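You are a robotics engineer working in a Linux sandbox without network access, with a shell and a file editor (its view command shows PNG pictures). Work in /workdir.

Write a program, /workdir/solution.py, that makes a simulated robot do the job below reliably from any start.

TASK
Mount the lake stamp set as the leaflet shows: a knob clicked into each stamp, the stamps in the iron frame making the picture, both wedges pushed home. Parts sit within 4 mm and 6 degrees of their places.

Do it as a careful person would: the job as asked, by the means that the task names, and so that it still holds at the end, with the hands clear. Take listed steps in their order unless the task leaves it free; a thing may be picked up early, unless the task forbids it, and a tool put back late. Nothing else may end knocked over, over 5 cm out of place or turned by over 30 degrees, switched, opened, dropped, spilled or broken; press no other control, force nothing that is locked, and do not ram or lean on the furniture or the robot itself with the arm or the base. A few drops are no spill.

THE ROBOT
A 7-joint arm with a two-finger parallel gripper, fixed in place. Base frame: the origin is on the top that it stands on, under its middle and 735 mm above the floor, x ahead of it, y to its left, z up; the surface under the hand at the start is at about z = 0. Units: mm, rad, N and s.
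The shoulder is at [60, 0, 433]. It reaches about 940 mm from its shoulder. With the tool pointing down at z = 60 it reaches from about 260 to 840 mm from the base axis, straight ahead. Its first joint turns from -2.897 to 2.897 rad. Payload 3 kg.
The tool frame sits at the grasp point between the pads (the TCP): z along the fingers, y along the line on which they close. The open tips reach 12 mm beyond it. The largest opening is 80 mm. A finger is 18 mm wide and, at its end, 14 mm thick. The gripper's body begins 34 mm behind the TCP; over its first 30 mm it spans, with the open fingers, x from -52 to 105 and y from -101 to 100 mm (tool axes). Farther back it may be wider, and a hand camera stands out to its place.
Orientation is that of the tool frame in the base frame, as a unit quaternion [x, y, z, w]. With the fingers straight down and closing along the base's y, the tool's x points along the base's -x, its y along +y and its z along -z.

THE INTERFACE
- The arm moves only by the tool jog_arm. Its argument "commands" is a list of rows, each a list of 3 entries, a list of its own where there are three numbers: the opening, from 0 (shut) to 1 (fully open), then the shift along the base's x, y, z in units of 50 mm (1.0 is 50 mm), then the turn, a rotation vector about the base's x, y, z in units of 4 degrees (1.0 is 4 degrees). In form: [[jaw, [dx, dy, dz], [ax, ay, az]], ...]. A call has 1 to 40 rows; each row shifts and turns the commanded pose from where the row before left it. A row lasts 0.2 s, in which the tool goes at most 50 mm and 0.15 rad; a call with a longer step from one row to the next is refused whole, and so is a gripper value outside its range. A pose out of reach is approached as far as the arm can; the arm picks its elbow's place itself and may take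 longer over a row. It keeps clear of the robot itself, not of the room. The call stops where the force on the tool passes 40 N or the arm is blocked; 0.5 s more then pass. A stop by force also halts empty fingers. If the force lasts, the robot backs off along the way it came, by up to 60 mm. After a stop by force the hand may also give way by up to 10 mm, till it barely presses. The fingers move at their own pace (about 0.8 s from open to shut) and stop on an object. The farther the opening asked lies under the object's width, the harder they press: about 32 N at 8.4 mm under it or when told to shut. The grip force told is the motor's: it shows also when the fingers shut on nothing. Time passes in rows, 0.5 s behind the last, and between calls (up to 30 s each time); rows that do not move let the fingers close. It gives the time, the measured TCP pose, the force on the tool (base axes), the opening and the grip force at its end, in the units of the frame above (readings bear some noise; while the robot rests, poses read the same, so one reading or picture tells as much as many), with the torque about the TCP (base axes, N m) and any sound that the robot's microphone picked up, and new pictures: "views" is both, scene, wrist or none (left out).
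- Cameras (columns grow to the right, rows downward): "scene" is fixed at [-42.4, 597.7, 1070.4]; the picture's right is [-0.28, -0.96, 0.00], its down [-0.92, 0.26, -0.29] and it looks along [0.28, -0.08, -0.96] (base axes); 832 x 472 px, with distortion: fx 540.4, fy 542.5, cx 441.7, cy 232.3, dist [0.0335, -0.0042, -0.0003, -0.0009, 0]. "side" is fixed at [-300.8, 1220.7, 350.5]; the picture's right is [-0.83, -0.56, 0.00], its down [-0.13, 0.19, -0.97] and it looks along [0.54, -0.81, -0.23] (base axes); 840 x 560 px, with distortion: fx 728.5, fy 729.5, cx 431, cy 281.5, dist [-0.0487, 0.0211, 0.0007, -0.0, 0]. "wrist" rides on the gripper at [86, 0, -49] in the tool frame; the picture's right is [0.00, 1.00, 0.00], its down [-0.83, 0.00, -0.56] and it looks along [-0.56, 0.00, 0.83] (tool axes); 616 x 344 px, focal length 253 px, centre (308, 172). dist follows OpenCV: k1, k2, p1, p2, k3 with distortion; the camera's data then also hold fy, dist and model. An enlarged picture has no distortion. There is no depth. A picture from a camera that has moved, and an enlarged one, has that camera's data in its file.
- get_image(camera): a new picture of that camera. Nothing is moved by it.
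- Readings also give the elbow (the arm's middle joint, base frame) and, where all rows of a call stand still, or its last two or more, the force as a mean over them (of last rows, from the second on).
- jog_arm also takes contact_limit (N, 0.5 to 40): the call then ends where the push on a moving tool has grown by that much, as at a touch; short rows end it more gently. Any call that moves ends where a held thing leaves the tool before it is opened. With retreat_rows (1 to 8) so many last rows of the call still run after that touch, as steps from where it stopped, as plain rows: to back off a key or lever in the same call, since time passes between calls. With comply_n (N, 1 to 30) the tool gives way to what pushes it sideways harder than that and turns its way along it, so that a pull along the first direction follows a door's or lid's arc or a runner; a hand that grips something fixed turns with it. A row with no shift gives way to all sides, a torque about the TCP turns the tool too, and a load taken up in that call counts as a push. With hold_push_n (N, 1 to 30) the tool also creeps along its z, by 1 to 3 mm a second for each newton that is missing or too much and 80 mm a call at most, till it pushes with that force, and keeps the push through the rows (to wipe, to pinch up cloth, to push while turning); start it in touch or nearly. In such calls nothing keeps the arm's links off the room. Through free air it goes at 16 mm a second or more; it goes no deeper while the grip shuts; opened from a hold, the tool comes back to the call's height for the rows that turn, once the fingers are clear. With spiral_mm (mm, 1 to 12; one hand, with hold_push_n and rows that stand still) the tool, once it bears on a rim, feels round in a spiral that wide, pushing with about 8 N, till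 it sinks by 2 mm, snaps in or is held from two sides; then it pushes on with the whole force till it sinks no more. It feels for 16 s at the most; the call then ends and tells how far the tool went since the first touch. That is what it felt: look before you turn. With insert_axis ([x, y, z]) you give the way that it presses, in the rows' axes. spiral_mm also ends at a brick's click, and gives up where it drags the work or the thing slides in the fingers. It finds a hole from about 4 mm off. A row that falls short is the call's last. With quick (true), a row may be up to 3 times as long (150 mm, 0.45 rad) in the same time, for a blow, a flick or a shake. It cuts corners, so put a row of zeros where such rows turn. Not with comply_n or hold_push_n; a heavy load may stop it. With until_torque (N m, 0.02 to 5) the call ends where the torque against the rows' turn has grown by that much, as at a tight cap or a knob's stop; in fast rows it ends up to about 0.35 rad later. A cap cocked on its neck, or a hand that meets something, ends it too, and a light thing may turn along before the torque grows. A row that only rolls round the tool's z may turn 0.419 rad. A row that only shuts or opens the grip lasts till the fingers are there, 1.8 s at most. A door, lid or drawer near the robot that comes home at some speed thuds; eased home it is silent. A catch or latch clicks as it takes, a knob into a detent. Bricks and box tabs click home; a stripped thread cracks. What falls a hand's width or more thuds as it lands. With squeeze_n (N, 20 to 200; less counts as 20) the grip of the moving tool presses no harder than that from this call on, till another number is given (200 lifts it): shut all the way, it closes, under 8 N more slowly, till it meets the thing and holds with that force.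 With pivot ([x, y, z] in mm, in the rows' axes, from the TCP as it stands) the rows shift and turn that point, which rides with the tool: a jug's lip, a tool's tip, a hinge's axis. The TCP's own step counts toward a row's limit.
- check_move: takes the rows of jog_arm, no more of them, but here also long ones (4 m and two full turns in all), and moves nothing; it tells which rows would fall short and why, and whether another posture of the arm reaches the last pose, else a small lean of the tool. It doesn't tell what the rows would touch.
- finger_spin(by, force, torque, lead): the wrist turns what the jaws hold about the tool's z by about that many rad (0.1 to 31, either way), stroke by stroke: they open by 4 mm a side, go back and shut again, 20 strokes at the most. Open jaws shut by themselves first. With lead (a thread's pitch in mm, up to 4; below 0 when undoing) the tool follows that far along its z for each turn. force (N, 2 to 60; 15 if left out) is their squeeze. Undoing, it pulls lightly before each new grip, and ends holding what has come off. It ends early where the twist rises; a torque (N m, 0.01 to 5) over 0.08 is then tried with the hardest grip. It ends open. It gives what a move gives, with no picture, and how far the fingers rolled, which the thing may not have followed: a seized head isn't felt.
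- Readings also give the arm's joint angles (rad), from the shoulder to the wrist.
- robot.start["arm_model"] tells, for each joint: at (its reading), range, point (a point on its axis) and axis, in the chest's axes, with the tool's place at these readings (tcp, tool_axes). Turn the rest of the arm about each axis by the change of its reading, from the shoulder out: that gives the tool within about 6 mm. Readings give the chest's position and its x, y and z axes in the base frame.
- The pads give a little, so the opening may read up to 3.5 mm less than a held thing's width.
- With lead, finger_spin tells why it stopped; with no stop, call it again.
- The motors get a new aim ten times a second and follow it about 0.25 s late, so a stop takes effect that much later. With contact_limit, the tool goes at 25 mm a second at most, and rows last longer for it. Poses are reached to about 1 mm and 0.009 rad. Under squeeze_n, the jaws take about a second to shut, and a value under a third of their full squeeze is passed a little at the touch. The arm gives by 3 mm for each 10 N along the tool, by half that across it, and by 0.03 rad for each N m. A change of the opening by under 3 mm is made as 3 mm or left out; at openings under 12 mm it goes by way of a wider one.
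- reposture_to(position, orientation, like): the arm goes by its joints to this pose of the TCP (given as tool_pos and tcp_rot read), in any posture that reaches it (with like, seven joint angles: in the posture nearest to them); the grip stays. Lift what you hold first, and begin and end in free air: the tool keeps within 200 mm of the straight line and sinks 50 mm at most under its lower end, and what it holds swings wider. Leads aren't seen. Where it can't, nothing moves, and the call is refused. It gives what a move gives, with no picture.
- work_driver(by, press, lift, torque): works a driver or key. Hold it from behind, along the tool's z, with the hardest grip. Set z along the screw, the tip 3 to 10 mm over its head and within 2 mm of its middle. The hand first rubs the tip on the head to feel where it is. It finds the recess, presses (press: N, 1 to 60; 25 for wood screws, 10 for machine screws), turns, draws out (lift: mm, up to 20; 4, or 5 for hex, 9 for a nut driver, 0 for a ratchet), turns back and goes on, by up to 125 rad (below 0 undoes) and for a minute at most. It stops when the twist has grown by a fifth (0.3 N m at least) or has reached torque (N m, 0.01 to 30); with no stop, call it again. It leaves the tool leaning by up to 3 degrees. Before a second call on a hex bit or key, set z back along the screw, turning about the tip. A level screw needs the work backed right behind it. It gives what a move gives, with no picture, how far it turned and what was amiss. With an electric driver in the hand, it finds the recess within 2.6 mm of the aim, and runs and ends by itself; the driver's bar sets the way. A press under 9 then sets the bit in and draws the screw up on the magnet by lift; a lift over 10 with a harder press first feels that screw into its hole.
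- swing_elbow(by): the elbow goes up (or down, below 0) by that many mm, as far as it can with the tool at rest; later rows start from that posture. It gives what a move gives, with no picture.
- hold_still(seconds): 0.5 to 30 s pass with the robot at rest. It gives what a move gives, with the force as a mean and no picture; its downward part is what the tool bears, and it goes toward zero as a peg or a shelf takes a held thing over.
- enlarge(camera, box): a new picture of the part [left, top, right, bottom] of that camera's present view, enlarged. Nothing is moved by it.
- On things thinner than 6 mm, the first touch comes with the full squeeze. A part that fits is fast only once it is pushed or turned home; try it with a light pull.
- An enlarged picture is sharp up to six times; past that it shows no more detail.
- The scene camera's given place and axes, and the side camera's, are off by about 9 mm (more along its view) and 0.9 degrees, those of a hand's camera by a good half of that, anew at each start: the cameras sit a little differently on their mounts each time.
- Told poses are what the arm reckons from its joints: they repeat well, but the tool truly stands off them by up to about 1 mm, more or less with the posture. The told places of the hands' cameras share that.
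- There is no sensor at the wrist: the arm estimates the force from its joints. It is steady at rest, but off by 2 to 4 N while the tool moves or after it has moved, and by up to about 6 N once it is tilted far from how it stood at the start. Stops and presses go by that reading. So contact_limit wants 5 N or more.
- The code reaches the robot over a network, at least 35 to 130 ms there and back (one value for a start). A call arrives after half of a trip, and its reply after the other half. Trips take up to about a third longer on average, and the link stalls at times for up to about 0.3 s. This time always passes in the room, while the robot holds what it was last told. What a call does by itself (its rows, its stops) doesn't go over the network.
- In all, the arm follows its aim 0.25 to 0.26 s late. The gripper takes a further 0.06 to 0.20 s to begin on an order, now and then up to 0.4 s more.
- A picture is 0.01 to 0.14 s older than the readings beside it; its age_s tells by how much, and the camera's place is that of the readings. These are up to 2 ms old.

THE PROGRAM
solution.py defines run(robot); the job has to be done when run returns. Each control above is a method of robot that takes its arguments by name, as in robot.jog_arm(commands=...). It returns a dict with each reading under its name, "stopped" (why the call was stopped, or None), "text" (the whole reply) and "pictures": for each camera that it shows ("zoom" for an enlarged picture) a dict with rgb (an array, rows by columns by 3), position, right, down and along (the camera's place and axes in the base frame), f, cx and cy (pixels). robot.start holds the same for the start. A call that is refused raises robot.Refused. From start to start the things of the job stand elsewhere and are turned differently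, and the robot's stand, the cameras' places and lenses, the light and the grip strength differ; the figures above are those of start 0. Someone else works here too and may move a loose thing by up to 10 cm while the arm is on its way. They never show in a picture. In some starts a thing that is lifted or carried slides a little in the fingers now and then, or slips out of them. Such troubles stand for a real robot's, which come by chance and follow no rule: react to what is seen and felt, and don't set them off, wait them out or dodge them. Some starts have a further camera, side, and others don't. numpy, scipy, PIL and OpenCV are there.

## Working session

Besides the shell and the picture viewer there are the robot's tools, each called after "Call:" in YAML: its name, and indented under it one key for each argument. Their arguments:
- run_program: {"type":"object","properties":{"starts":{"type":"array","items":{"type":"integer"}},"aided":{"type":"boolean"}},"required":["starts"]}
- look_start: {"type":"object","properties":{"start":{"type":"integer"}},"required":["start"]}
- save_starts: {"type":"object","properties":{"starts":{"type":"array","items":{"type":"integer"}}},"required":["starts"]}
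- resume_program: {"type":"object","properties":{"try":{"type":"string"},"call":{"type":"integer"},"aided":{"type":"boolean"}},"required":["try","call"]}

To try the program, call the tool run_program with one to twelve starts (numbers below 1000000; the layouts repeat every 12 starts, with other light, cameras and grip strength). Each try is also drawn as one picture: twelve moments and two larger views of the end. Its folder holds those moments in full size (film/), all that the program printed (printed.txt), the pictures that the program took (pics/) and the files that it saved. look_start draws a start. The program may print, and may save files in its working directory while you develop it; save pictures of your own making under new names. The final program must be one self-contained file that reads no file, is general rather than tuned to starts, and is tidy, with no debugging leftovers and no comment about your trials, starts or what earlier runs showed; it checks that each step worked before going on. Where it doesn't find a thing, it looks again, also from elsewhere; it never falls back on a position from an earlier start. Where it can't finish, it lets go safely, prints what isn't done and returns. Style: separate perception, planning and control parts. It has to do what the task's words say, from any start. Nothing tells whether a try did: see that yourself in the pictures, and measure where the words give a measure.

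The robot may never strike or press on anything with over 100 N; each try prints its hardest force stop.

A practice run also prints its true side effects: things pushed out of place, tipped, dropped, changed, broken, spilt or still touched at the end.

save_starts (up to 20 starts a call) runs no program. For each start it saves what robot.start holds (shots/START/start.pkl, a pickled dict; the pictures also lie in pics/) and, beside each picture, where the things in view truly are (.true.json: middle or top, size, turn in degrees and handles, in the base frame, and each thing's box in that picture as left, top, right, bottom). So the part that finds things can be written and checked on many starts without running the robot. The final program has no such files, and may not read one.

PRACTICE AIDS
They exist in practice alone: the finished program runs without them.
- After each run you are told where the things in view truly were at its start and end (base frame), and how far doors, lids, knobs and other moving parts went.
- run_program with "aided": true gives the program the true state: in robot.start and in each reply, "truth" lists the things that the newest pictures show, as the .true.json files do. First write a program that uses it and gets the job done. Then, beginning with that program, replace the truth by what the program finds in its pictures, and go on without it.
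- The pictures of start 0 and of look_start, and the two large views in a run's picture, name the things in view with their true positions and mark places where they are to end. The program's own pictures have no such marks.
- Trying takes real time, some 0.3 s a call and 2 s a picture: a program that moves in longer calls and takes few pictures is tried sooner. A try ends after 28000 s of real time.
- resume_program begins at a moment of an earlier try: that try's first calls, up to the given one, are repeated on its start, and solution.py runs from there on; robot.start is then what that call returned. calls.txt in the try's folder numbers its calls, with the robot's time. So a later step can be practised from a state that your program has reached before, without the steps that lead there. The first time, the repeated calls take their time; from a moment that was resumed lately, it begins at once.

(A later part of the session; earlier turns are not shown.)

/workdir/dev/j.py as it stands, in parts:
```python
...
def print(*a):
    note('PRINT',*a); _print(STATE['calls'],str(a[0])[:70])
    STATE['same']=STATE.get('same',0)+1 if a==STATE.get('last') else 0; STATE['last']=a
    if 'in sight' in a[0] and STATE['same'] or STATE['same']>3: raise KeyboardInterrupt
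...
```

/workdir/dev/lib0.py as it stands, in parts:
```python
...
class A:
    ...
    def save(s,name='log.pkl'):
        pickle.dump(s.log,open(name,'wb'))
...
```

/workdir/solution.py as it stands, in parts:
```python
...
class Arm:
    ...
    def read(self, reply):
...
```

Call:
run_program:
  starts: [108,109,110,111,112,113,114,115,116,117,118,119]
  aided: false

```text
start 108: the program ran to its end; ended at 1832 s after 1047 calls; force stops 0; side effects: none; picture: runs/053_start108/film.png
truly, at the start (base frame, mm): treetop stamp middle [364.0, 776.0, 15.0], turned 49.0 degrees; cloud stamp middle [166.0, 756.0, 16.0], turned -41.0 degrees; bird stamp middle [185.0, 150.0, 16.0], turned -180.0 degrees; trunk stamp middle [312.0, 258.0, 16.0], turned -32.0 degrees; hillside stamp middle [112.0, 424.0, 13.0], turned -103.0 degrees; peak stamp middle [264.0, 780.0, 14.0], turned -95.0 degrees; ripple stamp middle [270.0, 160.0, 16.0], turned -180.0 degrees; shore stamp middle [80.0, 325.0, 10.0], turned -97.0 degrees; bay stamp middle [274.0, 712.0, 16.0], turned -104.0 degrees; short wedge middle [433.0, 215.0, 39.0], turned -90.0 degrees; long wedge middle [183.0, 430.0, 39.0], turned -90.0 degrees; stamp knob middle [343.0, 606.0, 13.0], turned -81.0 degrees; stamp knob middle [411.0, 492.0, 13.0], turned 18.0 degrees; stamp knob middle [405.0, 645.0, 13.0], turned -1.0 degrees; stamp knob middle [446.0, 434.0, 13.0], turned -146.0 degrees; stamp knob middle [261.0, 646.0, 13.0], turned -157.0 degrees
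truly, at the end (base frame, mm): treetop stamp middle [349.0, 484.0, 21.0], turned -90.0 degrees; cloud stamp middle [348.0, 430.0, 21.0], turned -90.0 degrees; bird stamp middle [348.0, 382.0, 21.0], turned -90.0 degrees; trunk stamp middle [307.0, 490.0, 21.0], turned -90.0 degrees; hillside stamp middle [307.0, 429.0, 21.0], turned -90.0 degrees; peak stamp middle [307.0, 374.0, 21.0], turned -91.0 degrees; ripple stamp middle [269.0, 493.0, 21.0], turned -90.0 degrees; shore stamp middle [269.0, 438.0, 21.0], turned -90.0 degrees; bay stamp middle [268.0, 380.0, 21.0], turned -90.0 degrees; short wedge middle [309.0, 351.0, 44.0], turned -180.0 degrees; long wedge middle [248.0, 431.0, 44.0], turned -90.0 degrees; stamp knob middle [348.0, 382.0, 42.0], turned 165.0 degrees; stamp knob middle [269.0, 493.0, 42.0], turned 93.0 degrees; stamp knob middle [268.0, 380.0, 42.0], turned 36.0 degrees; stamp knob middle [307.0, 429.0, 42.0], turned 90.0 degrees; stamp knob middle [348.0, 430.0, 42.0], turned 164.0 degrees
treetop stamp: the part has slipped out of the fingers
peak knob: the part has slipped out of the fingers
bay knob: the part has slipped out of the fingers
The stamp set is mounted.

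start 109: the program ran to its end; ended at 1822 s after 1001 calls; force stops 0; side effects: none; picture: runs/053_start109/film.png
truly, at the start (base frame, mm): treetop stamp middle [430.0, 483.0, 16.0], turned 144.0 degrees; cloud stamp middle [124.0, 682.0, 13.0], turned -172.0 degrees; bird stamp middle [185.0, 150.0, 16.0], turned 180.0 degrees; trunk stamp middle [296.0, 241.0, 16.0], turned 150.0 degrees; hillside stamp middle [137.0, 590.0, 16.0], turned -101.0 degrees; peak stamp middle [325.0, 654.0, 16.0], turned 78.0 degrees; ripple stamp middle [270.0, 160.0, 16.0], turned 180.0 degrees; shore stamp middle [144.0, 272.0, 16.0], turned 93.0 degrees; bay stamp middle [348.0, 573.0, 16.0], turned 29.0 degrees; short wedge middle [433.0, 215.0, 39.0], turned -90.0 degrees; long wedge middle [183.0, 430.0, 39.0], turned -90.0 degrees; stamp knob middle [395.0, 690.0, 13.0], turned -60.0 degrees; stamp knob middle [314.0, 704.0, 13.0], turned -146.0 degrees; stamp knob middle [276.0, 569.0, 13.0], turned 18.0 degrees; stamp knob middle [354.0, 771.0, 12.0], turned 3.0 degrees; stamp knob middle [403.0, 626.0, 13.0], turned 120.0 degrees
truly, at the end (base frame, mm): treetop stamp middle [350.0, 484.0, 21.0], turned -90.0 degrees; cloud stamp middle [348.0, 431.0, 21.0], turned -90.0 degrees; bird stamp middle [348.0, 382.0, 21.0], turned -90.0 degrees; trunk stamp middle [308.0, 491.0, 21.0], turned -90.0 degrees; hillside stamp middle [307.0, 430.0, 21.0], turned -90.0 degrees; peak stamp middle [306.0, 374.0, 21.0], turned -89.0 degrees; ripple stamp middle [268.0, 493.0, 21.0], turned -90.0 degrees; shore stamp middle [268.0, 437.0, 21.0], turned -90.0 degrees; bay stamp middle [268.0, 380.0, 21.0], turned -90.0 degrees; short wedge middle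 [311.0, 350.0, 44.0], turned -180.0 degrees; long wedge middle [248.0, 431.0, 44.0], turned -90.0 degrees; stamp knob middle [307.0, 430.0, 42.0], turned -15.0 degrees; stamp knob middle [308.0, 491.0, 42.0], turned -89.0 degrees; stamp knob middle [350.0, 484.0, 42.0], turned 30.0 degrees; stamp knob middle [306.0, 374.0, 42.0], turned -135.0 degrees; stamp knob middle [268.0, 493.0, 42.0], turned 137.0 degrees
The stamp set is mounted.

start 110: the program ran to its end; ended at 1907 s after 1012 calls; force stops 0; side effects: none; picture: runs/053_start110/film.png
truly, at the start (base frame, mm): treetop stamp middle [333.0, 681.0, 15.0], turned 132.0 degrees; cloud stamp middle [244.0, 600.0, 16.0], turned 6.0 degrees; bird stamp middle [185.0, 50.0, 16.0], turned 180.0 degrees; trunk stamp middle [268.0, 145.0, 16.0], turned -126.0 degrees; hillside stamp middle [119.0, 484.0, 14.0], turned 52.0 degrees; peak stamp middle [339.0, 537.0, 16.0], turned 119.0 degrees; ripple stamp middle [270.0, 60.0, 16.0], turned 180.0 degrees; shore stamp middle [186.0, 200.0, 16.0], turned 173.0 degrees; bay stamp middle [261.0, 529.0, 16.0], turned 15.0 degrees; short wedge middle [433.0, 115.0, 39.0], turned -90.0 degrees; long wedge middle [183.0, 330.0, 39.0], turned -90.0 degrees; stamp knob middle [312.0, 612.0, 13.0], turned 45.0 degrees; stamp knob middle [457.0, 630.0, 13.0], turned 134.0 degrees; stamp knob middle [434.0, 302.0, 13.0], turned 45.0 degrees; stamp knob middle [456.0, 521.0, 13.0], turned 141.0 degrees; stamp knob middle [365.0, 603.0, 13.0], turned 136.0 degrees
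truly, at the end (base frame, mm): treetop stamp middle [349.0, 383.0, 21.0], turned -90.0 degrees; cloud stamp middle [349.0, 331.0, 21.0], turned -90.0 degrees; bird stamp middle [349.0, 281.0, 21.0], turned -90.0 degrees; trunk stamp middle [307.0, 390.0, 21.0], turned -90.0 degrees; hillside stamp middle [308.0, 329.0, 21.0], turned -89.0 degrees; peak stamp middle [308.0, 274.0, 21.0], turned -90.0 degrees; ripple stamp middle [268.0, 393.0, 21.0], turned -90.0 degrees; shore stamp middle [268.0, 338.0, 21.0], turned -90.0 degrees; bay stamp middle [269.0, 279.0, 21.0], turned -90.0 degrees; short wedge middle [309.0, 250.0, 44.0], turned 0.0 degrees; long wedge middle [248.0, 330.0, 44.0], turned -90.0 degrees; stamp knob middle [349.0, 331.0, 42.0], turned -149.0 degrees; stamp knob middle [268.0, 338.0, 42.0], turned -106.0 degrees; stamp knob middle [307.0, 390.0, 42.0], turned 47.0 degrees; stamp knob middle [268.0, 393.0, 42.0], turned 86.0 degrees; stamp knob middle [349.0, 281.0, 42.0], turned -30.0 degrees
ripple stamp: the ripple stamp is not where it was
The stamp set is mounted.

start 111: the program ran to its end; ended at 2107 s after 1121 calls; force stops 0; side effects: none; picture: runs/053_start111/film.png
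truly, at the start (base frame, mm): treetop stamp middle [294.0, 716.0, 16.0], turned -8.0 degrees; cloud stamp middle [174.0, 775.0, 15.0], turned -12.0 degrees; bird stamp middle [185.0, 150.0, 16.0], turned 180.0 degrees; trunk stamp middle [270.0, 260.0, 16.0], turned -82.0 degrees; hillside stamp middle [118.0, 453.0, 13.0], turned 83.0 degrees; peak stamp middle [265.0, 615.0, 16.0], turned -176.0 degrees; ripple stamp middle [270.0, 160.0, 16.0], turned 180.0 degrees; shore stamp middle [46.0, 247.0, 10.0], turned 73.0 degrees; bay stamp middle [435.0, 481.0, 16.0], turned -103.0 degrees; short wedge middle [433.0, 215.0, 39.0], turned -90.0 degrees; long wedge middle [183.0, 430.0, 39.0], turned -90.0 degrees; stamp knob middle [456.0, 581.0, 13.0], turned -47.0 degrees; stamp knob middle [361.0, 747.0, 13.0], turned 161.0 degrees; stamp knob middle [343.0, 548.0, 13.0], turned 10.0 degrees; stamp knob middle [401.0, 640.0, 13.0], turned -62.0 degrees; stamp knob middle [343.0, 595.0, 13.0], turned -168.0 degrees
truly, at the end (base frame, mm): treetop stamp middle [350.0, 483.0, 21.0], turned -90.0 degrees; cloud stamp middle [350.0, 431.0, 21.0], turned -90.0 degrees; bird stamp middle [348.0, 382.0, 21.0], turned -90.0 degrees; trunk stamp middle [309.0, 490.0, 21.0], turned -91.0 degrees; hillside stamp middle [308.0, 429.0, 21.0], turned -90.0 degrees; peak stamp middle [307.0, 374.0, 21.0], turned -90.0 degrees; ripple stamp middle [269.0, 494.0, 21.0], turned -90.0 degrees; shore stamp middle [270.0, 437.0, 21.0], turned -90.0 degrees; bay stamp middle [269.0, 379.0, 21.0], turned -90.0 degrees; short wedge middle [309.0, 351.0, 44.0], turned 180.0 degrees; long wedge middle [249.0, 432.0, 44.0], turned -90.0 degrees; stamp knob middle [307.0, 374.0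, 42.0], turned -152.0 degrees; stamp knob middle [350.0, 483.0, 42.0], turned -105.0 degrees; stamp knob middle [348.0, 382.0, 42.0], turned -120.0 degrees; stamp knob middle [269.0, 494.0, 42.0], turned -132.0 degrees; stamp knob middle [309.0, 490.0, 42.0], turned -136.0 degrees
bird knob: the part has slipped out of the fingers
The stamp set is mounted.

start 112: the program ran to its end; ended at 1870 s after 1049 calls; force stops 0; side effects: none; picture: runs/053_start112/film.png
truly, at the start (base frame, mm): treetop stamp middle [215.0, 755.0, 16.0], turned -90.0 degrees; cloud stamp middle [69.0, 761.0, 13.0], turned 123.0 degrees; bird stamp middle [152.0, 279.0, 16.0], turned -16.0 degrees; trunk stamp middle [389.0, 147.0, 16.0], turned -103.0 degrees; hillside stamp middle [155.0, 634.0, 16.0], turned -86.0 degrees; peak stamp middle [300.0, 691.0, 16.0], turned 12.0 degrees; ripple stamp middle [220.0, 210.0, 16.0], turned -180.0 degrees; shore stamp middle [71.0, 298.0, 14.0], turned -54.0 degrees; bay stamp middle [275.0, 791.0, 16.0], turned -71.0 degrees; short wedge middle [383.0, 265.0, 39.0], turned -90.0 degrees; long wedge middle [133.0, 480.0, 39.0], turned -90.0 degrees; stamp knob middle [236.0, 692.0, 13.0], turned -100.0 degrees; stamp knob middle [261.0, 597.0, 13.0], turned 18.0 degrees; stamp knob middle [346.0, 752.0, 13.0], turned -85.0 degrees; stamp knob middle [365.0, 532.0, 13.0], turned -68.0 degrees; stamp knob middle [351.0, 708.0, 13.0], turned -49.0 degrees
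truly, at the end (base frame, mm): treetop stamp middle [299.0, 534.0, 21.0], turned -90.0 degrees; cloud stamp middle [298.0, 481.0, 21.0], turned -89.0 degrees; bird stamp middle [299.0, 433.0, 21.0], turned -90.0 degrees; trunk stamp middle [258.0, 541.0, 21.0], turned -90.0 degrees; hillside stamp middle [257.0, 478.0, 21.0], turned -90.0 degrees; peak stamp middle [257.0, 424.0, 21.0], turned -90.0 degrees; ripple stamp middle [220.0, 544.0, 21.0], turned -90.0 degrees; shore stamp middle [218.0, 488.0, 21.0], turned -90.0 degrees; bay stamp middle [218.0, 429.0, 21.0], turned -90.0 degrees; short wedge middle [259.0, 401.0, 44.0], turned 0.0 degrees; long wedge middle [198.0, 481.0, 44.0], turned -90.0 degrees; stamp knob middle [299.0, 433.0, 42.0], turned -104.0 degrees; stamp knob middle [299.0, 534.0, 42.0], turned -60.0 degrees; stamp knob middle [218.0, 429.0, 42.0], turned 37.0 degrees; stamp knob middle [258.0, 541.0, 42.0], turned -178.0 degrees; stamp knob middle [218.0, 488.0, 42.0], turned 25.0 degrees
cloud stamp: the cloud stamp is not where it was
trunk knob: the part has slipped out of the fingers
shore knob: the part has slipped out of the fingers
The stamp set is mounted.

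start 113: the program ran to its end; ended at 2075 s after 1088 calls; force stops 0; side effects: none; picture: runs/053_start113/film.png
truly, at the start (base frame, mm): treetop stamp middle [686.0, 311.0, 16.0], turned -135.0 degrees; cloud stamp middle [736.0, 486.0, 10.0], turned 138.0 degrees; bird stamp middle [345.0, -10.0, 16.0], turned -163.0 degrees; trunk stamp middle [369.0, -267.0, 13.0], turned -44.0 degrees; hillside stamp middle [574.0, 262.0, 16.0], turned -128.0 degrees; peak stamp middle [697.0, 138.0, 16.0], turned 121.0 degrees; ripple stamp middle [304.0, -78.0, 16.0], turned 135.0 degrees; shore stamp middle [291.0, 87.0, 16.0], turned -31.0 degrees; bay stamp middle [775.0, 288.0, 16.0], turned -172.0 degrees; short wedge middle [458.0, -154.0, 39.0], turned -135.0 degrees; long wedge middle [433.0, 175.0, 39.0], turned -135.0 degrees; stamp knob middle [650.0, 177.0, 13.0], turned -96.0 degrees; stamp knob middle [723.0, 76.0, 13.0], turned 90.0 degrees; stamp knob middle [614.0, 33.0, 13.0], turned -155.0 degrees; stamp knob middle [640.0, 76.0, 13.0], turned -164.0 degrees; stamp knob middle [560.0, -40.0, 13.0], turned 74.0 degrees
truly, at the end (base frame, mm): treetop stamp middle [589.0, 95.0, 21.0], turned -134.0 degrees; cloud stamp middle [551.0, 57.0, 21.0], turned -135.0 degrees; bird stamp middle [517.0, 23.0, 21.0], turned -135.0 degrees; trunk stamp middle [564.0, 129.0, 21.0], turned -135.0 degrees; hillside stamp middle [520.0, 86.0, 21.0], turned -135.0 degrees; peak stamp middle [483.0, 46.0, 21.0], turned -135.0 degrees; ripple stamp middle [539.0, 159.0, 21.0], turned -135.0 degrees; shore stamp middle [498.0, 118.0, 21.0], turned -135.0 degrees; bay stamp middle [458.0, 78.0, 21.0], turned -135.0 degrees; short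 wedge middle [466.0, 29.0, 44.0], turned -46.0 degrees; long wedge middle [481.0, 130.0, 44.0], turned -135.0 degrees; stamp knob middle [551.0, 57.0, 42.0], turned 104.0 degrees; stamp knob middle [498.0, 118.0, 42.0], turned -120.0 degrees; stamp knob middle [589.0, 95.0, 42.0], turned -134.0 degrees; stamp knob middle [517.0, 23.0, 42.0], turned 30.0 degrees; stamp knob middle [539.0, 159.0, 42.0], turned 149.0 degrees
treetop stamp: the part has slipped out of the fingers
trunk knob: the part has slipped out of the fingers
shore knob: the part has slipped out of the fingers
bay knob: the fingers have missed the knob
The stamp set is mounted.

start 114: the program ran to its end; ended at 1873 s after 1010 calls; force stops 0; side effects: none; picture: runs/053_start114/film.png
truly, at the start (base frame, mm): treetop stamp middle [743.0, 341.0, 16.0], turned -134.0 degrees; cloud stamp middle [586.0, 356.0, 16.0], turned -64.0 degrees; bird stamp middle [237.0, -25.0, 16.0], turned 135.0 degrees; trunk stamp middle [413.0, -35.0, 16.0], turned 45.0 degrees; hillside stamp middle [349.0, 233.0, 10.0], turned -62.0 degrees; peak stamp middle [778.0, 286.0, 16.0], turned 125.0 degrees; ripple stamp middle [304.0, -78.0, 16.0], turned 135.0 degrees; shore stamp middle [296.0, 57.0, 16.0], turned 172.0 degrees; bay stamp middle [660.0, 184.0, 16.0], turned 151.0 degrees; short wedge middle [458.0, -154.0, 39.0], turned -135.0 degrees; long wedge middle [433.0, 175.0, 39.0], turned -135.0 degrees; stamp knob middle [644.0, 265.0, 13.0], turned 151.0 degrees; stamp knob middle [728.0, 232.0, 13.0], turned -141.0 degrees; stamp knob middle [628.0, 60.0, 13.0], turned 164.0 degrees; stamp knob middle [520.0, -56.0, 13.0], turned -5.0 degrees; stamp knob middle [606.0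, -19.0, 13.0], turned -66.0 degrees
truly, at the end (base frame, mm): treetop stamp middle [588.0, 95.0, 21.0], turned -135.0 degrees; cloud stamp middle [551.0, 58.0, 21.0], turned -135.0 degrees; bird stamp middle [518.0, 24.0, 21.0], turned -135.0 degrees; trunk stamp middle [564.0, 128.0, 21.0], turned -135.0 degrees; hillside stamp middle [521.0, 85.0, 21.0], turned -135.0 degrees; peak stamp middle [482.0, 47.0, 21.0], turned -135.0 degrees; ripple stamp middle [540.0, 157.0, 21.0], turned -135.0 degrees; shore stamp middle [500.0, 118.0, 21.0], turned -136.0 degrees; bay stamp middle [459.0, 78.0, 21.0], turned -135.0 degrees; short wedge middle [467.0, 29.0, 44.0], turned -45.0 degrees; long wedge middle [481.0, 128.0, 44.0], turned -136.0 degrees; stamp knob middle [588.0, 95.0, 42.0], turned 2.0 degrees; stamp knob middle [551.0, 58.0, 42.0], turned 45.0 degrees; stamp knob middle [564.0, 128.0, 42.0], turned -133.0 degrees; stamp knob middle [482.0, 47.0, 42.0], turned 150.0 degrees; stamp knob middle [459.0, 78.0, 42.0], turned -40.0 degrees
hillside stamp: the fingers have missed the hillside stamp
The stamp set is mounted.

start 115: the program ran to its end; ended at 1873 s after 1065 calls; force stops 0; side effects: none; picture: runs/053_start115/film.png
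truly, at the start (base frame, mm): treetop stamp middle [265.0, 705.0, 16.0], turned -90.0 degrees; cloud stamp middle [24.0, 724.0, 10.0], turned -156.0 degrees; bird stamp middle [185.0, 150.0, 16.0], turned -180.0 degrees; trunk stamp middle [296.0, 290.0, 16.0], turned -170.0 degrees; hillside stamp middle [52.0, 535.0, 10.0], turned -139.0 degrees; peak stamp middle [336.0, 679.0, 16.0], turned -109.0 degrees; ripple stamp middle [270.0, 160.0, 16.0], turned -180.0 degrees; shore stamp middle [161.0, 294.0, 16.0], turned 29.0 degrees; bay stamp middle [434.0, 499.0, 16.0], turned -97.0 degrees; short wedge middle [433.0, 215.0, 39.0], turned -90.0 degrees; long wedge middle [183.0, 430.0, 39.0], turned -90.0 degrees; stamp knob middle [267.0, 596.0, 13.0], turned -83.0 degrees; stamp knob middle [400.0, 582.0, 13.0], turned -80.0 degrees; stamp knob middle [398.0, 549.0, 14.0], turned 8.0 degrees; stamp knob middle [308.0, 574.0, 13.0], turned -107.0 degrees; stamp knob middle [343.0, 777.0, 11.0], turned 128.0 degrees
truly, at the end (base frame, mm): treetop stamp middle [348.0, 484.0, 21.0], turned -89.0 degrees; cloud stamp middle [349.0, 431.0, 21.0], turned -89.0 degrees; bird stamp middle [349.0, 382.0, 21.0], turned -90.0 degrees; trunk stamp middle [307.0, 491.0, 21.0], turned -90.0 degrees; hillside stamp middle [307.0, 429.0, 21.0], turned -90.0 degrees; peak stamp middle [307.0, 374.0, 21.0], turned -90.0 degrees; ripple stamp middle [268.0, 493.0, 21.0], turned -90.0 degrees; shore stamp middle [268.0, 437.0, 21.0], turned -90.0 degrees; bay stamp middle [269.0, 379.0, 21.0], turned -90.0 degrees; short wedge middle [309.0, 351.0, 44.0], turned 0.0 degrees; long wedge middle [248.0, 431.0, 44.0], turned -90.0 degrees; stamp knob middle [349.0, 431.0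, 42.0], turned -88.0 degrees; stamp knob middle [269.0, 379.0, 42.0], turned 90.0 degrees; stamp knob middle [268.0, 437.0, 42.0], turned -20.0 degrees; stamp knob middle [348.0, 484.0, 42.0], turned -105.0 degrees; stamp knob middle [349.0, 382.0, 42.0], turned -180.0 degrees
hillside stamp: the part has slipped out of the fingers
The stamp set is mounted.

start 116: the program ran to its end; ended at 1984 s after 1013 calls; force stops 0; side effects: none; picture: runs/053_start116/film.png
truly, at the start (base frame, mm): treetop stamp middle [646.0, 253.0, 16.0], turned -18.0 degrees; cloud stamp middle [533.0, 432.0, 10.0], turned -24.0 degrees; bird stamp middle [237.0, -25.0, 16.0], turned 135.0 degrees; trunk stamp middle [375.0, -7.0, 16.0], turned -127.0 degrees; hillside stamp middle [346.0, 267.0, 10.0], turned 176.0 degrees; peak stamp middle [808.0, 275.0, 16.0], turned 38.0 degrees; ripple stamp middle [198.0, 85.0, 10.0], turned -129.0 degrees; shore stamp middle [334.0, 63.0, 16.0], turned -86.0 degrees; bay stamp middle [740.0, 259.0, 16.0], turned -124.0 degrees; short wedge middle [458.0, -154.0, 39.0], turned -135.0 degrees; long wedge middle [433.0, 175.0, 39.0], turned -135.0 degrees; stamp knob middle [705.0, 177.0, 13.0], turned 71.0 degrees; stamp knob middle [662.0, 166.0, 13.0], turned 9.0 degrees; stamp knob middle [534.0, -39.0, 13.0], turned -39.0 degrees; stamp knob middle [580.0, 203.0, 13.0], turned -56.0 degrees; stamp knob middle [850.0, 112.0, 8.0], turned 132.0 degrees
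truly, at the end (base frame, mm): treetop stamp middle [589.0, 95.0, 21.0], turned -135.0 degrees; cloud stamp middle [552.0, 58.0, 21.0], turned -135.0 degrees; bird stamp middle [517.0, 23.0, 21.0], turned -135.0 degrees; trunk stamp middle [564.0, 129.0, 21.0], turned -135.0 degrees; hillside stamp middle [521.0, 87.0, 21.0], turned -135.0 degrees; peak stamp middle [483.0, 48.0, 21.0], turned -135.0 degrees; ripple stamp middle [538.0, 159.0, 21.0], turned -135.0 degrees; shore stamp middle [499.0, 120.0, 21.0], turned -135.0 degrees; bay stamp middle [458.0, 79.0, 21.0], turned -135.0 degrees; short wedge middle [467.0, 29.0, 44.0], turned 134.0 degrees; long wedge middle [481.0, 130.0, 44.0], turned -135.0 degrees; stamp knob middle [552.0, 58.0, 42.0], turned -164.0 degrees; stamp knob middle [517.0, 23.0, 42.0], turned -105.0 degrees; stamp knob middle [499.0, 120.0, 42.0], turned 44.0 degrees; stamp knob middle [589.0, 95.0, 42.0], turned 90.0 degrees; stamp knob middle [458.0, 79.0, 42.0], turned -60.0 degrees
The stamp set is mounted.

start 117: the program ran to its end; ended at 1823 s after 1015 calls; force stops 0; side effects: none; picture: runs/053_start117/film.png
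truly, at the start (base frame, mm): treetop stamp middle [215.0, 705.0, 16.0], turned -90.0 degrees; cloud stamp middle [98.0, 735.0, 16.0], turned 87.0 degrees; bird stamp middle [116.0, 232.0, 16.0], turned 4.0 degrees; trunk stamp middle [220.0, 260.0, 16.0], turned -82.0 degrees; hillside stamp middle [39.0, 507.0, 10.0], turned -32.0 degrees; peak stamp middle [331.0, 702.0, 16.0], turned -175.0 degrees; ripple stamp middle [220.0, 160.0, 16.0], turned -180.0 degrees; shore stamp middle [77.0, 323.0, 14.0], turned -74.0 degrees; bay stamp middle [298.0, 611.0, 16.0], turned -38.0 degrees; short wedge middle [383.0, 215.0, 39.0], turned -90.0 degrees; long wedge middle [133.0, 430.0, 39.0], turned -90.0 degrees; stamp knob middle [218.0, 558.0, 13.0], turned -114.0 degrees; stamp knob middle [317.0, 789.0, 8.0], turned 85.0 degrees; stamp knob middle [352.0, 386.0, 13.0], turned -110.0 degrees; stamp knob middle [375.0, 504.0, 13.0], turned -5.0 degrees; stamp knob middle [423.0, 668.0, 11.0], turned -32.0 degrees
truly, at the end (base frame, mm): treetop stamp middle [299.0, 483.0, 21.0], turned -91.0 degrees; cloud stamp middle [298.0, 430.0, 21.0], turned -90.0 degrees; bird stamp middle [299.0, 382.0, 21.0], turned -90.0 degrees; trunk stamp middle [258.0, 491.0, 21.0], turned -90.0 degrees; hillside stamp middle [257.0, 430.0, 21.0], turned -90.0 degrees; peak stamp middle [258.0, 376.0, 21.0], turned -90.0 degrees; ripple stamp middle [220.0, 494.0, 21.0], turned -90.0 degrees; shore stamp middle [218.0, 437.0, 21.0], turned -90.0 degrees; bay stamp middle [219.0, 379.0, 21.0], turned -90.0 degrees; short wedge middle [260.0, 350.0, 44.0], turned 180.0 degrees; long wedge middle [198.0, 431.0, 44.0], turned -90.0 degrees; stamp knob middle [299.0, 382.0, 42.0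], turned 57.0 degrees; stamp knob middle [219.0, 379.0, 42.0], turned 60.0 degrees; stamp knob middle [298.0, 430.0, 42.0], turned -121.0 degrees; stamp knob middle [218.0, 437.0, 42.0], turned -31.0 degrees; stamp knob middle [258.0, 376.0, 42.0], turned -14.0 degrees
peak stamp: the peak stamp is not where it was
The stamp set is mounted.

start 118: the program ran to its end; ended at 1851 s after 985 calls; force stops 0; side effects: none; picture: runs/053_start118/film.png
truly, at the start (base frame, mm): treetop stamp middle [760.0, 300.0, 16.0], turned -62.0 degrees; cloud stamp middle [656.0, 442.0, 15.0], turned 146.0 degrees; bird stamp middle [237.0, -25.0, 16.0], turned 135.0 degrees; trunk stamp middle [373.0, -23.0, 16.0], turned 72.0 degrees; hillside stamp middle [368.0, 204.0, 14.0], turned -177.0 degrees; peak stamp middle [647.0, 33.0, 16.0], turned 48.0 degrees; ripple stamp middle [304.0, -78.0, 16.0], turned 135.0 degrees; shore stamp middle [258.0, 179.0, 10.0], turned 98.0 degrees; bay stamp middle [624.0, 197.0, 16.0], turned 102.0 degrees; short wedge middle [458.0, -154.0, 39.0], turned -135.0 degrees; long wedge middle [433.0, 175.0, 39.0], turned -135.0 degrees; stamp knob middle [615.0, -6.0, 13.0], turned -50.0 degrees; stamp knob middle [729.0, 177.0, 13.0], turned 95.0 degrees; stamp knob middle [687.0, 207.0, 13.0], turned -168.0 degrees; stamp knob middle [663.0, 130.0, 13.0], turned 41.0 degrees; stamp knob middle [670.0, 290.0, 13.0], turned 95.0 degrees
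truly, at the end (base frame, mm): treetop stamp middle [587.0, 94.0, 21.0], turned -135.0 degrees; cloud stamp middle [549.0, 58.0, 21.0], turned -135.0 degrees; bird stamp middle [517.0, 24.0, 21.0], turned -135.0 degrees; trunk stamp middle [564.0, 129.0, 21.0], turned -135.0 degrees; hillside stamp middle [520.0, 86.0, 21.0], turned -135.0 degrees; peak stamp middle [482.0, 46.0, 21.0], turned -135.0 degrees; ripple stamp middle [539.0, 159.0, 21.0], turned -135.0 degrees; shore stamp middle [498.0, 119.0, 21.0], turned -135.0 degrees; bay stamp middle [458.0, 79.0, 21.0], turned -135.0 degrees; short wedge middle [467.0, 29.0, 44.0], turned -45.0 degrees; long wedge middle [481.0, 130.0, 44.0], turned -135.0 degrees; stamp knob middle [539.0, 159.0, 42.0], turned -150.0 degrees; stamp knob middle [517.0, 24.0, 42.0], turned 149.0 degrees; stamp knob middle [587.0, 94.0, 42.0], turned 120.0 degrees; stamp knob middle [520.0, 86.0, 42.0], turned 105.0 degrees; stamp knob middle [549.0, 58.0, 42.0], turned 150.0 degrees
The stamp set is mounted.

start 119: the program ran to its end; ended at 1745 s after 947 calls; force stops 0; side effects: none; picture: runs/053_start119/film.png
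truly, at the start (base frame, mm): treetop stamp middle [701.0, 327.0, 16.0], turned -156.0 degrees; cloud stamp middle [602.0, 413.0, 15.0], turned 131.0 degrees; bird stamp middle [237.0, -25.0, 16.0], turned 135.0 degrees; trunk stamp middle [378.0, -33.0, 16.0], turned -179.0 degrees; hillside stamp middle [346.0, 187.0, 13.0], turned 60.0 degrees; peak stamp middle [743.0, 221.0, 16.0], turned -25.0 degrees; ripple stamp middle [304.0, -78.0, 16.0], turned 135.0 degrees; shore stamp middle [276.0, 73.0, 16.0], turned 49.0 degrees; bay stamp middle [615.0, 11.0, 16.0], turned 81.0 degrees; short wedge middle [458.0, -154.0, 39.0], turned -135.0 degrees; long wedge middle [433.0, 175.0, 39.0], turned -135.0 degrees; stamp knob middle [636.0, 200.0, 13.0], turned -48.0 degrees; stamp knob middle [719.0, 272.0, 13.0], turned -151.0 degrees; stamp knob middle [761.0, 304.0, 13.0], turned 134.0 degrees; stamp knob middle [687.0, 163.0, 13.0], turned -56.0 degrees; stamp knob middle [543.0, -28.0, 13.0], turned -153.0 degrees
truly, at the end (base frame, mm): treetop stamp middle [588.0, 95.0, 21.0], turned -135.0 degrees; cloud stamp middle [551.0, 57.0, 21.0], turned -135.0 degrees; bird stamp middle [517.0, 24.0, 21.0], turned -135.0 degrees; trunk stamp middle [565.0, 129.0, 21.0], turned -135.0 degrees; hillside stamp middle [521.0, 86.0, 21.0], turned -136.0 degrees; peak stamp middle [483.0, 47.0, 21.0], turned -135.0 degrees; ripple stamp middle [538.0, 159.0, 21.0], turned -135.0 degrees; shore stamp middle [498.0, 119.0, 21.0], turned -135.0 degrees; bay stamp middle [458.0, 79.0, 21.0], turned -135.0 degrees; short wedge middle [467.0, 28.0, 44.0], turned -45.0 degrees; long wedge middle [480.0, 129.0, 44.0], turned -135.0 degrees; stamp knob middle [551.0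, 57.0, 42.0], turned -165.0 degrees; stamp knob middle [483.0, 47.0, 42.0], turned -45.0 degrees; stamp knob middle [565.0, 129.0, 42.0], turned -149.0 degrees; stamp knob middle [517.0, 24.0, 42.0], turned 104.0 degrees; stamp knob middle [521.0, 86.0, 42.0], turned 30.0 degrees
The stamp set is mounted.
```

```bash
cd /workdir; ls runs | tail -20; ls runs/053_start113 runs/053_start113/film; python3 -c "import ast;ast.parse(open('solution.py').read());print('ok')"; wc -l solution.py
```

```text
046_start100
047_start100
048_start100
049_start100
050_start100
050_start105
050_start106
050_start98
053_start108
053_start109
053_start110
053_start111
053_start112
053_start113
053_start114
053_start115
053_start116
053_start117
053_start118
053_start119
runs/053_start113:
calls.txt
film
film.png
pics
printed.txt
solution.py

runs/053_start113/film:
00_0s.png
01_58s.png
02_112s.png
03_183s.png
04_305s.png
05_478s.png
06_734s.png
07_959s.png
08_1188s.png
09_1389s.png
10_1714s.png
11_2075s.png
ok
2472 solution.py
```

```bash
cd /workdir; for d in runs/053_start*; do cmp -s $d/solution.py solution.py && echo "$d same" || echo "$d DIFF"; done; python3 -c "
from PIL import Image
import glob
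fs=sorted(glob.glob('runs/053_start*/film/11_*.png'))
ims=[Image.open(f) for f in fs]
print([i.size for i in ims])
print(Image.open('runs/053_start113/film.png').size)
"
```

```text
runs/053_start108 same
runs/053_start109 same
runs/053_start110 same
runs/053_start111 same
runs/053_start112 same
runs/053_start113 same
runs/053_start114 same
runs/053_start115 same
runs/053_start116 same
runs/053_start117 same
runs/053_start118 same
runs/053_start119 same
[(640, 400), (640, 400), (640, 400), (640, 400), (640, 400), (640, 400), (640, 400), (640, 400), (640, 400), (640, 400), (640, 400), (640, 400)]
(1280, 1000)
```

View /workdir/runs/053_start113/film.png

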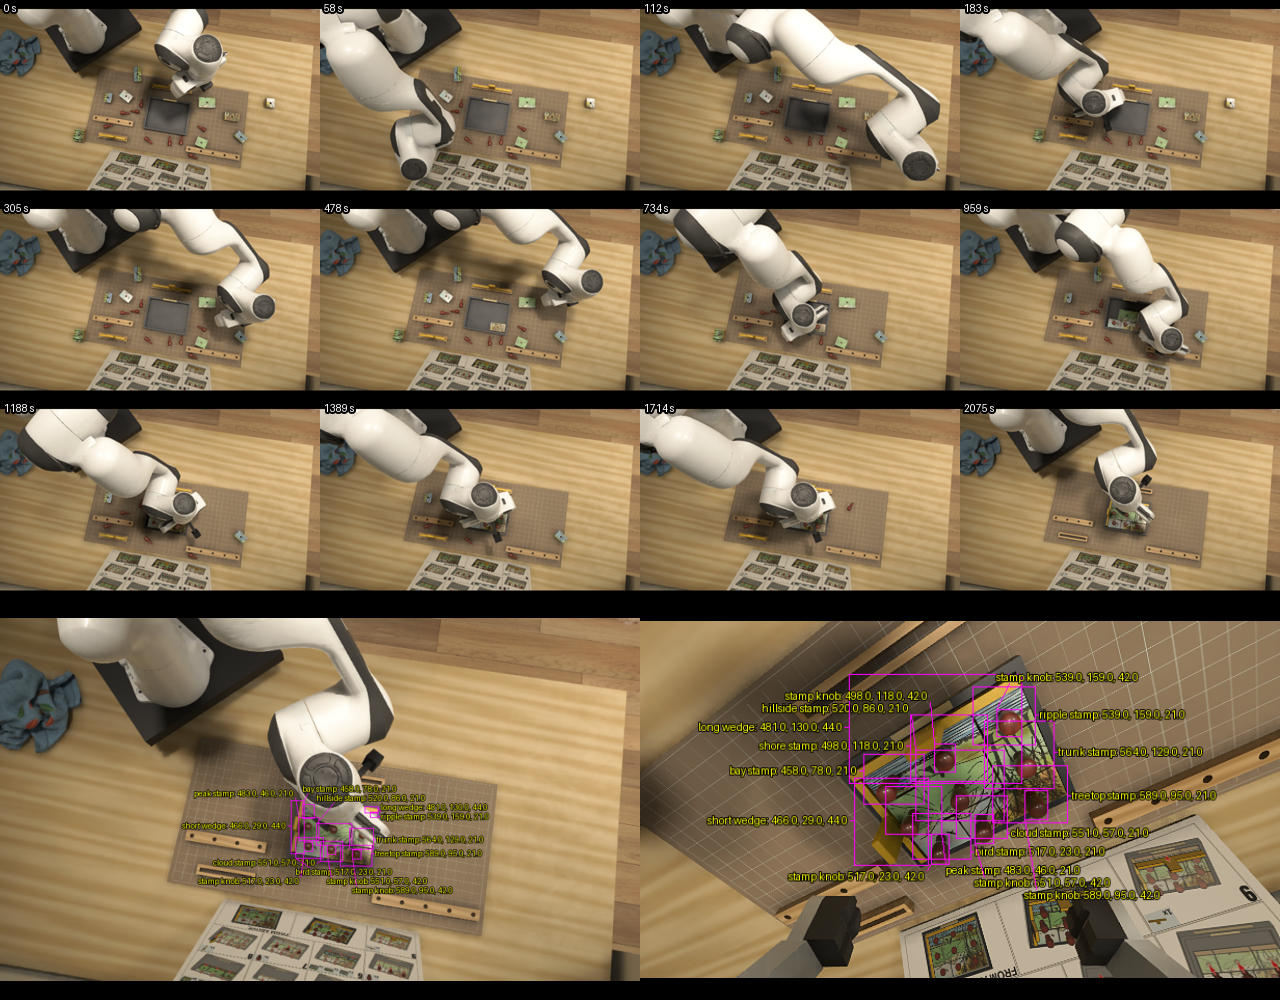

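```bash
cd /workdir; python3 -c "
from PIL import Image, ImageDraw
import glob
ds=sorted(glob.glob('runs/053_start*'))
W,H=616,344
for k in range(2):
    out=Image.new('RGB',(W*2,H*3))
    for i,d in enumerate(ds[6*k:6*k+6]):
        fs=sorted(glob.glob(d+'/pics/*wrist*.png'), key=lambda f:int(f.split('/')[-1].split('_')[0]))
        f=fs[-1]
        im=Image.open(f).convert('RGB')
        print(f, im.size, len(glob.glob(d+'/pics/*.png')))
        im=im.resize((W,H))
        ImageDraw.Draw(im).text((4,4),d[-3:],fill=(255,255,0))
        out.paste(im,((i%2)*W,(i//2)*H))
    out.save('/tmp/end%d.png'%k)
"; ls runs/053_start113/pics | tail -8
```

```text
runs/053_start108/pics/986_wrist.png (616, 344) 190
runs/053_start109/pics/218_wrist.png (616, 344) 180
runs/053_start110/pics/685_wrist.png (616, 344) 184
runs/053_start111/pics/488_wrist.png (616, 344) 201
runs/053_start112/pics/926_wrist.png (616, 344) 193
runs/053_start113/pics/947_wrist.png (616, 344) 200
runs/053_start114/pics/090_wrist.png (616, 344) 186
runs/053_start115/pics/487_wrist.png (616, 344) 192
runs/053_start116/pics/229_wrist.png (616, 344) 185
runs/053_start117/pics/500_wrist.png (616, 344) 185
runs/053_start118/pics/225_wrist.png (616, 344) 178
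runs/053_start119/pics/091_wrist.png (616, 344) 171
961_zoom.json
961_zoom.png
965_zoom.json
965_zoom.png
979_zoom.json
979_zoom.png
987_zoom.json
987_zoom.png
```

```bash
cd /workdir; ls -lt --time-style=full-iso runs/053_start114/pics | head -8; ls runs/053_start114/pics | head -5; ls runs/053_start114/pics | tail -5; tail -3 runs/053_start114/calls.txt | cut -c1-200; cat runs/053_start114/pics/090_wrist.json | head -c 600
```

```text
total 50576
-rw-r--r-- 1 agent agent    272 1970-01-01 00:00:00.000000000 +0000 000_scene.json
-rw-r--r-- 1 agent agent 604211 1970-01-01 00:00:00.000000000 +0000 000_scene.png
-rw-r--r-- 1 agent agent    271 1970-01-01 00:00:00.000000000 +0000 000_side.json
-rw-r--r-- 1 agent agent 689968 1970-01-01 00:00:00.000000000 +0000 000_side.png
-rw-r--r-- 1 agent agent    189 1970-01-01 00:00:00.000000000 +0000 000_wrist.json
-rw-r--r-- 1 agent agent 324814 1970-01-01 00:00:00.000000000 +0000 000_wrist.png
-rw-r--r-- 1 agent agent    192 1970-01-01 00:00:00.000000000 +0000 001_wrist.json
000_scene.json
000_scene.png
000_side.json
000_side.png
000_wrist.json
975_zoom.png
979_zoom.json
979_zoom.png
983_zoom.json
983_zoom.png
1008 1871.3 s jog_arm
1009 1871.5 s enlarge
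1010 1873.2 s jog_arm
{"position": [284.4, -129.1, 353.8], "right": [0.7118, 0.7023, 0.003], "down": [0.6801, -0.6904, 0.2467], "along": [0.1753, -0.1735, -0.9691], "f": 252.9, "cx": 308.0, "cy": 172.0, "age_s": 0.108}
```

```bash
cd /workdir; python3 -c "
from PIL import Image, ImageDraw
import glob
ds=sorted(glob.glob('runs/053_start*'))
for k in range(2):
    out=Image.new('RGB',(480*3,380*2))
    for i,d in enumerate(ds[6*k:6*k+6]):
        im=Image.open(d+'/film.png').convert('RGB').crop((760,620,1240,1000))
        ImageDraw.Draw(im).text((4,4),d[-3:],fill=(255,255,255))
        out.paste(im,((i%3)*480,(i//3)*380))
    out.save('/tmp/endf%d.png'%k)
"
```

```text
(no output)
```

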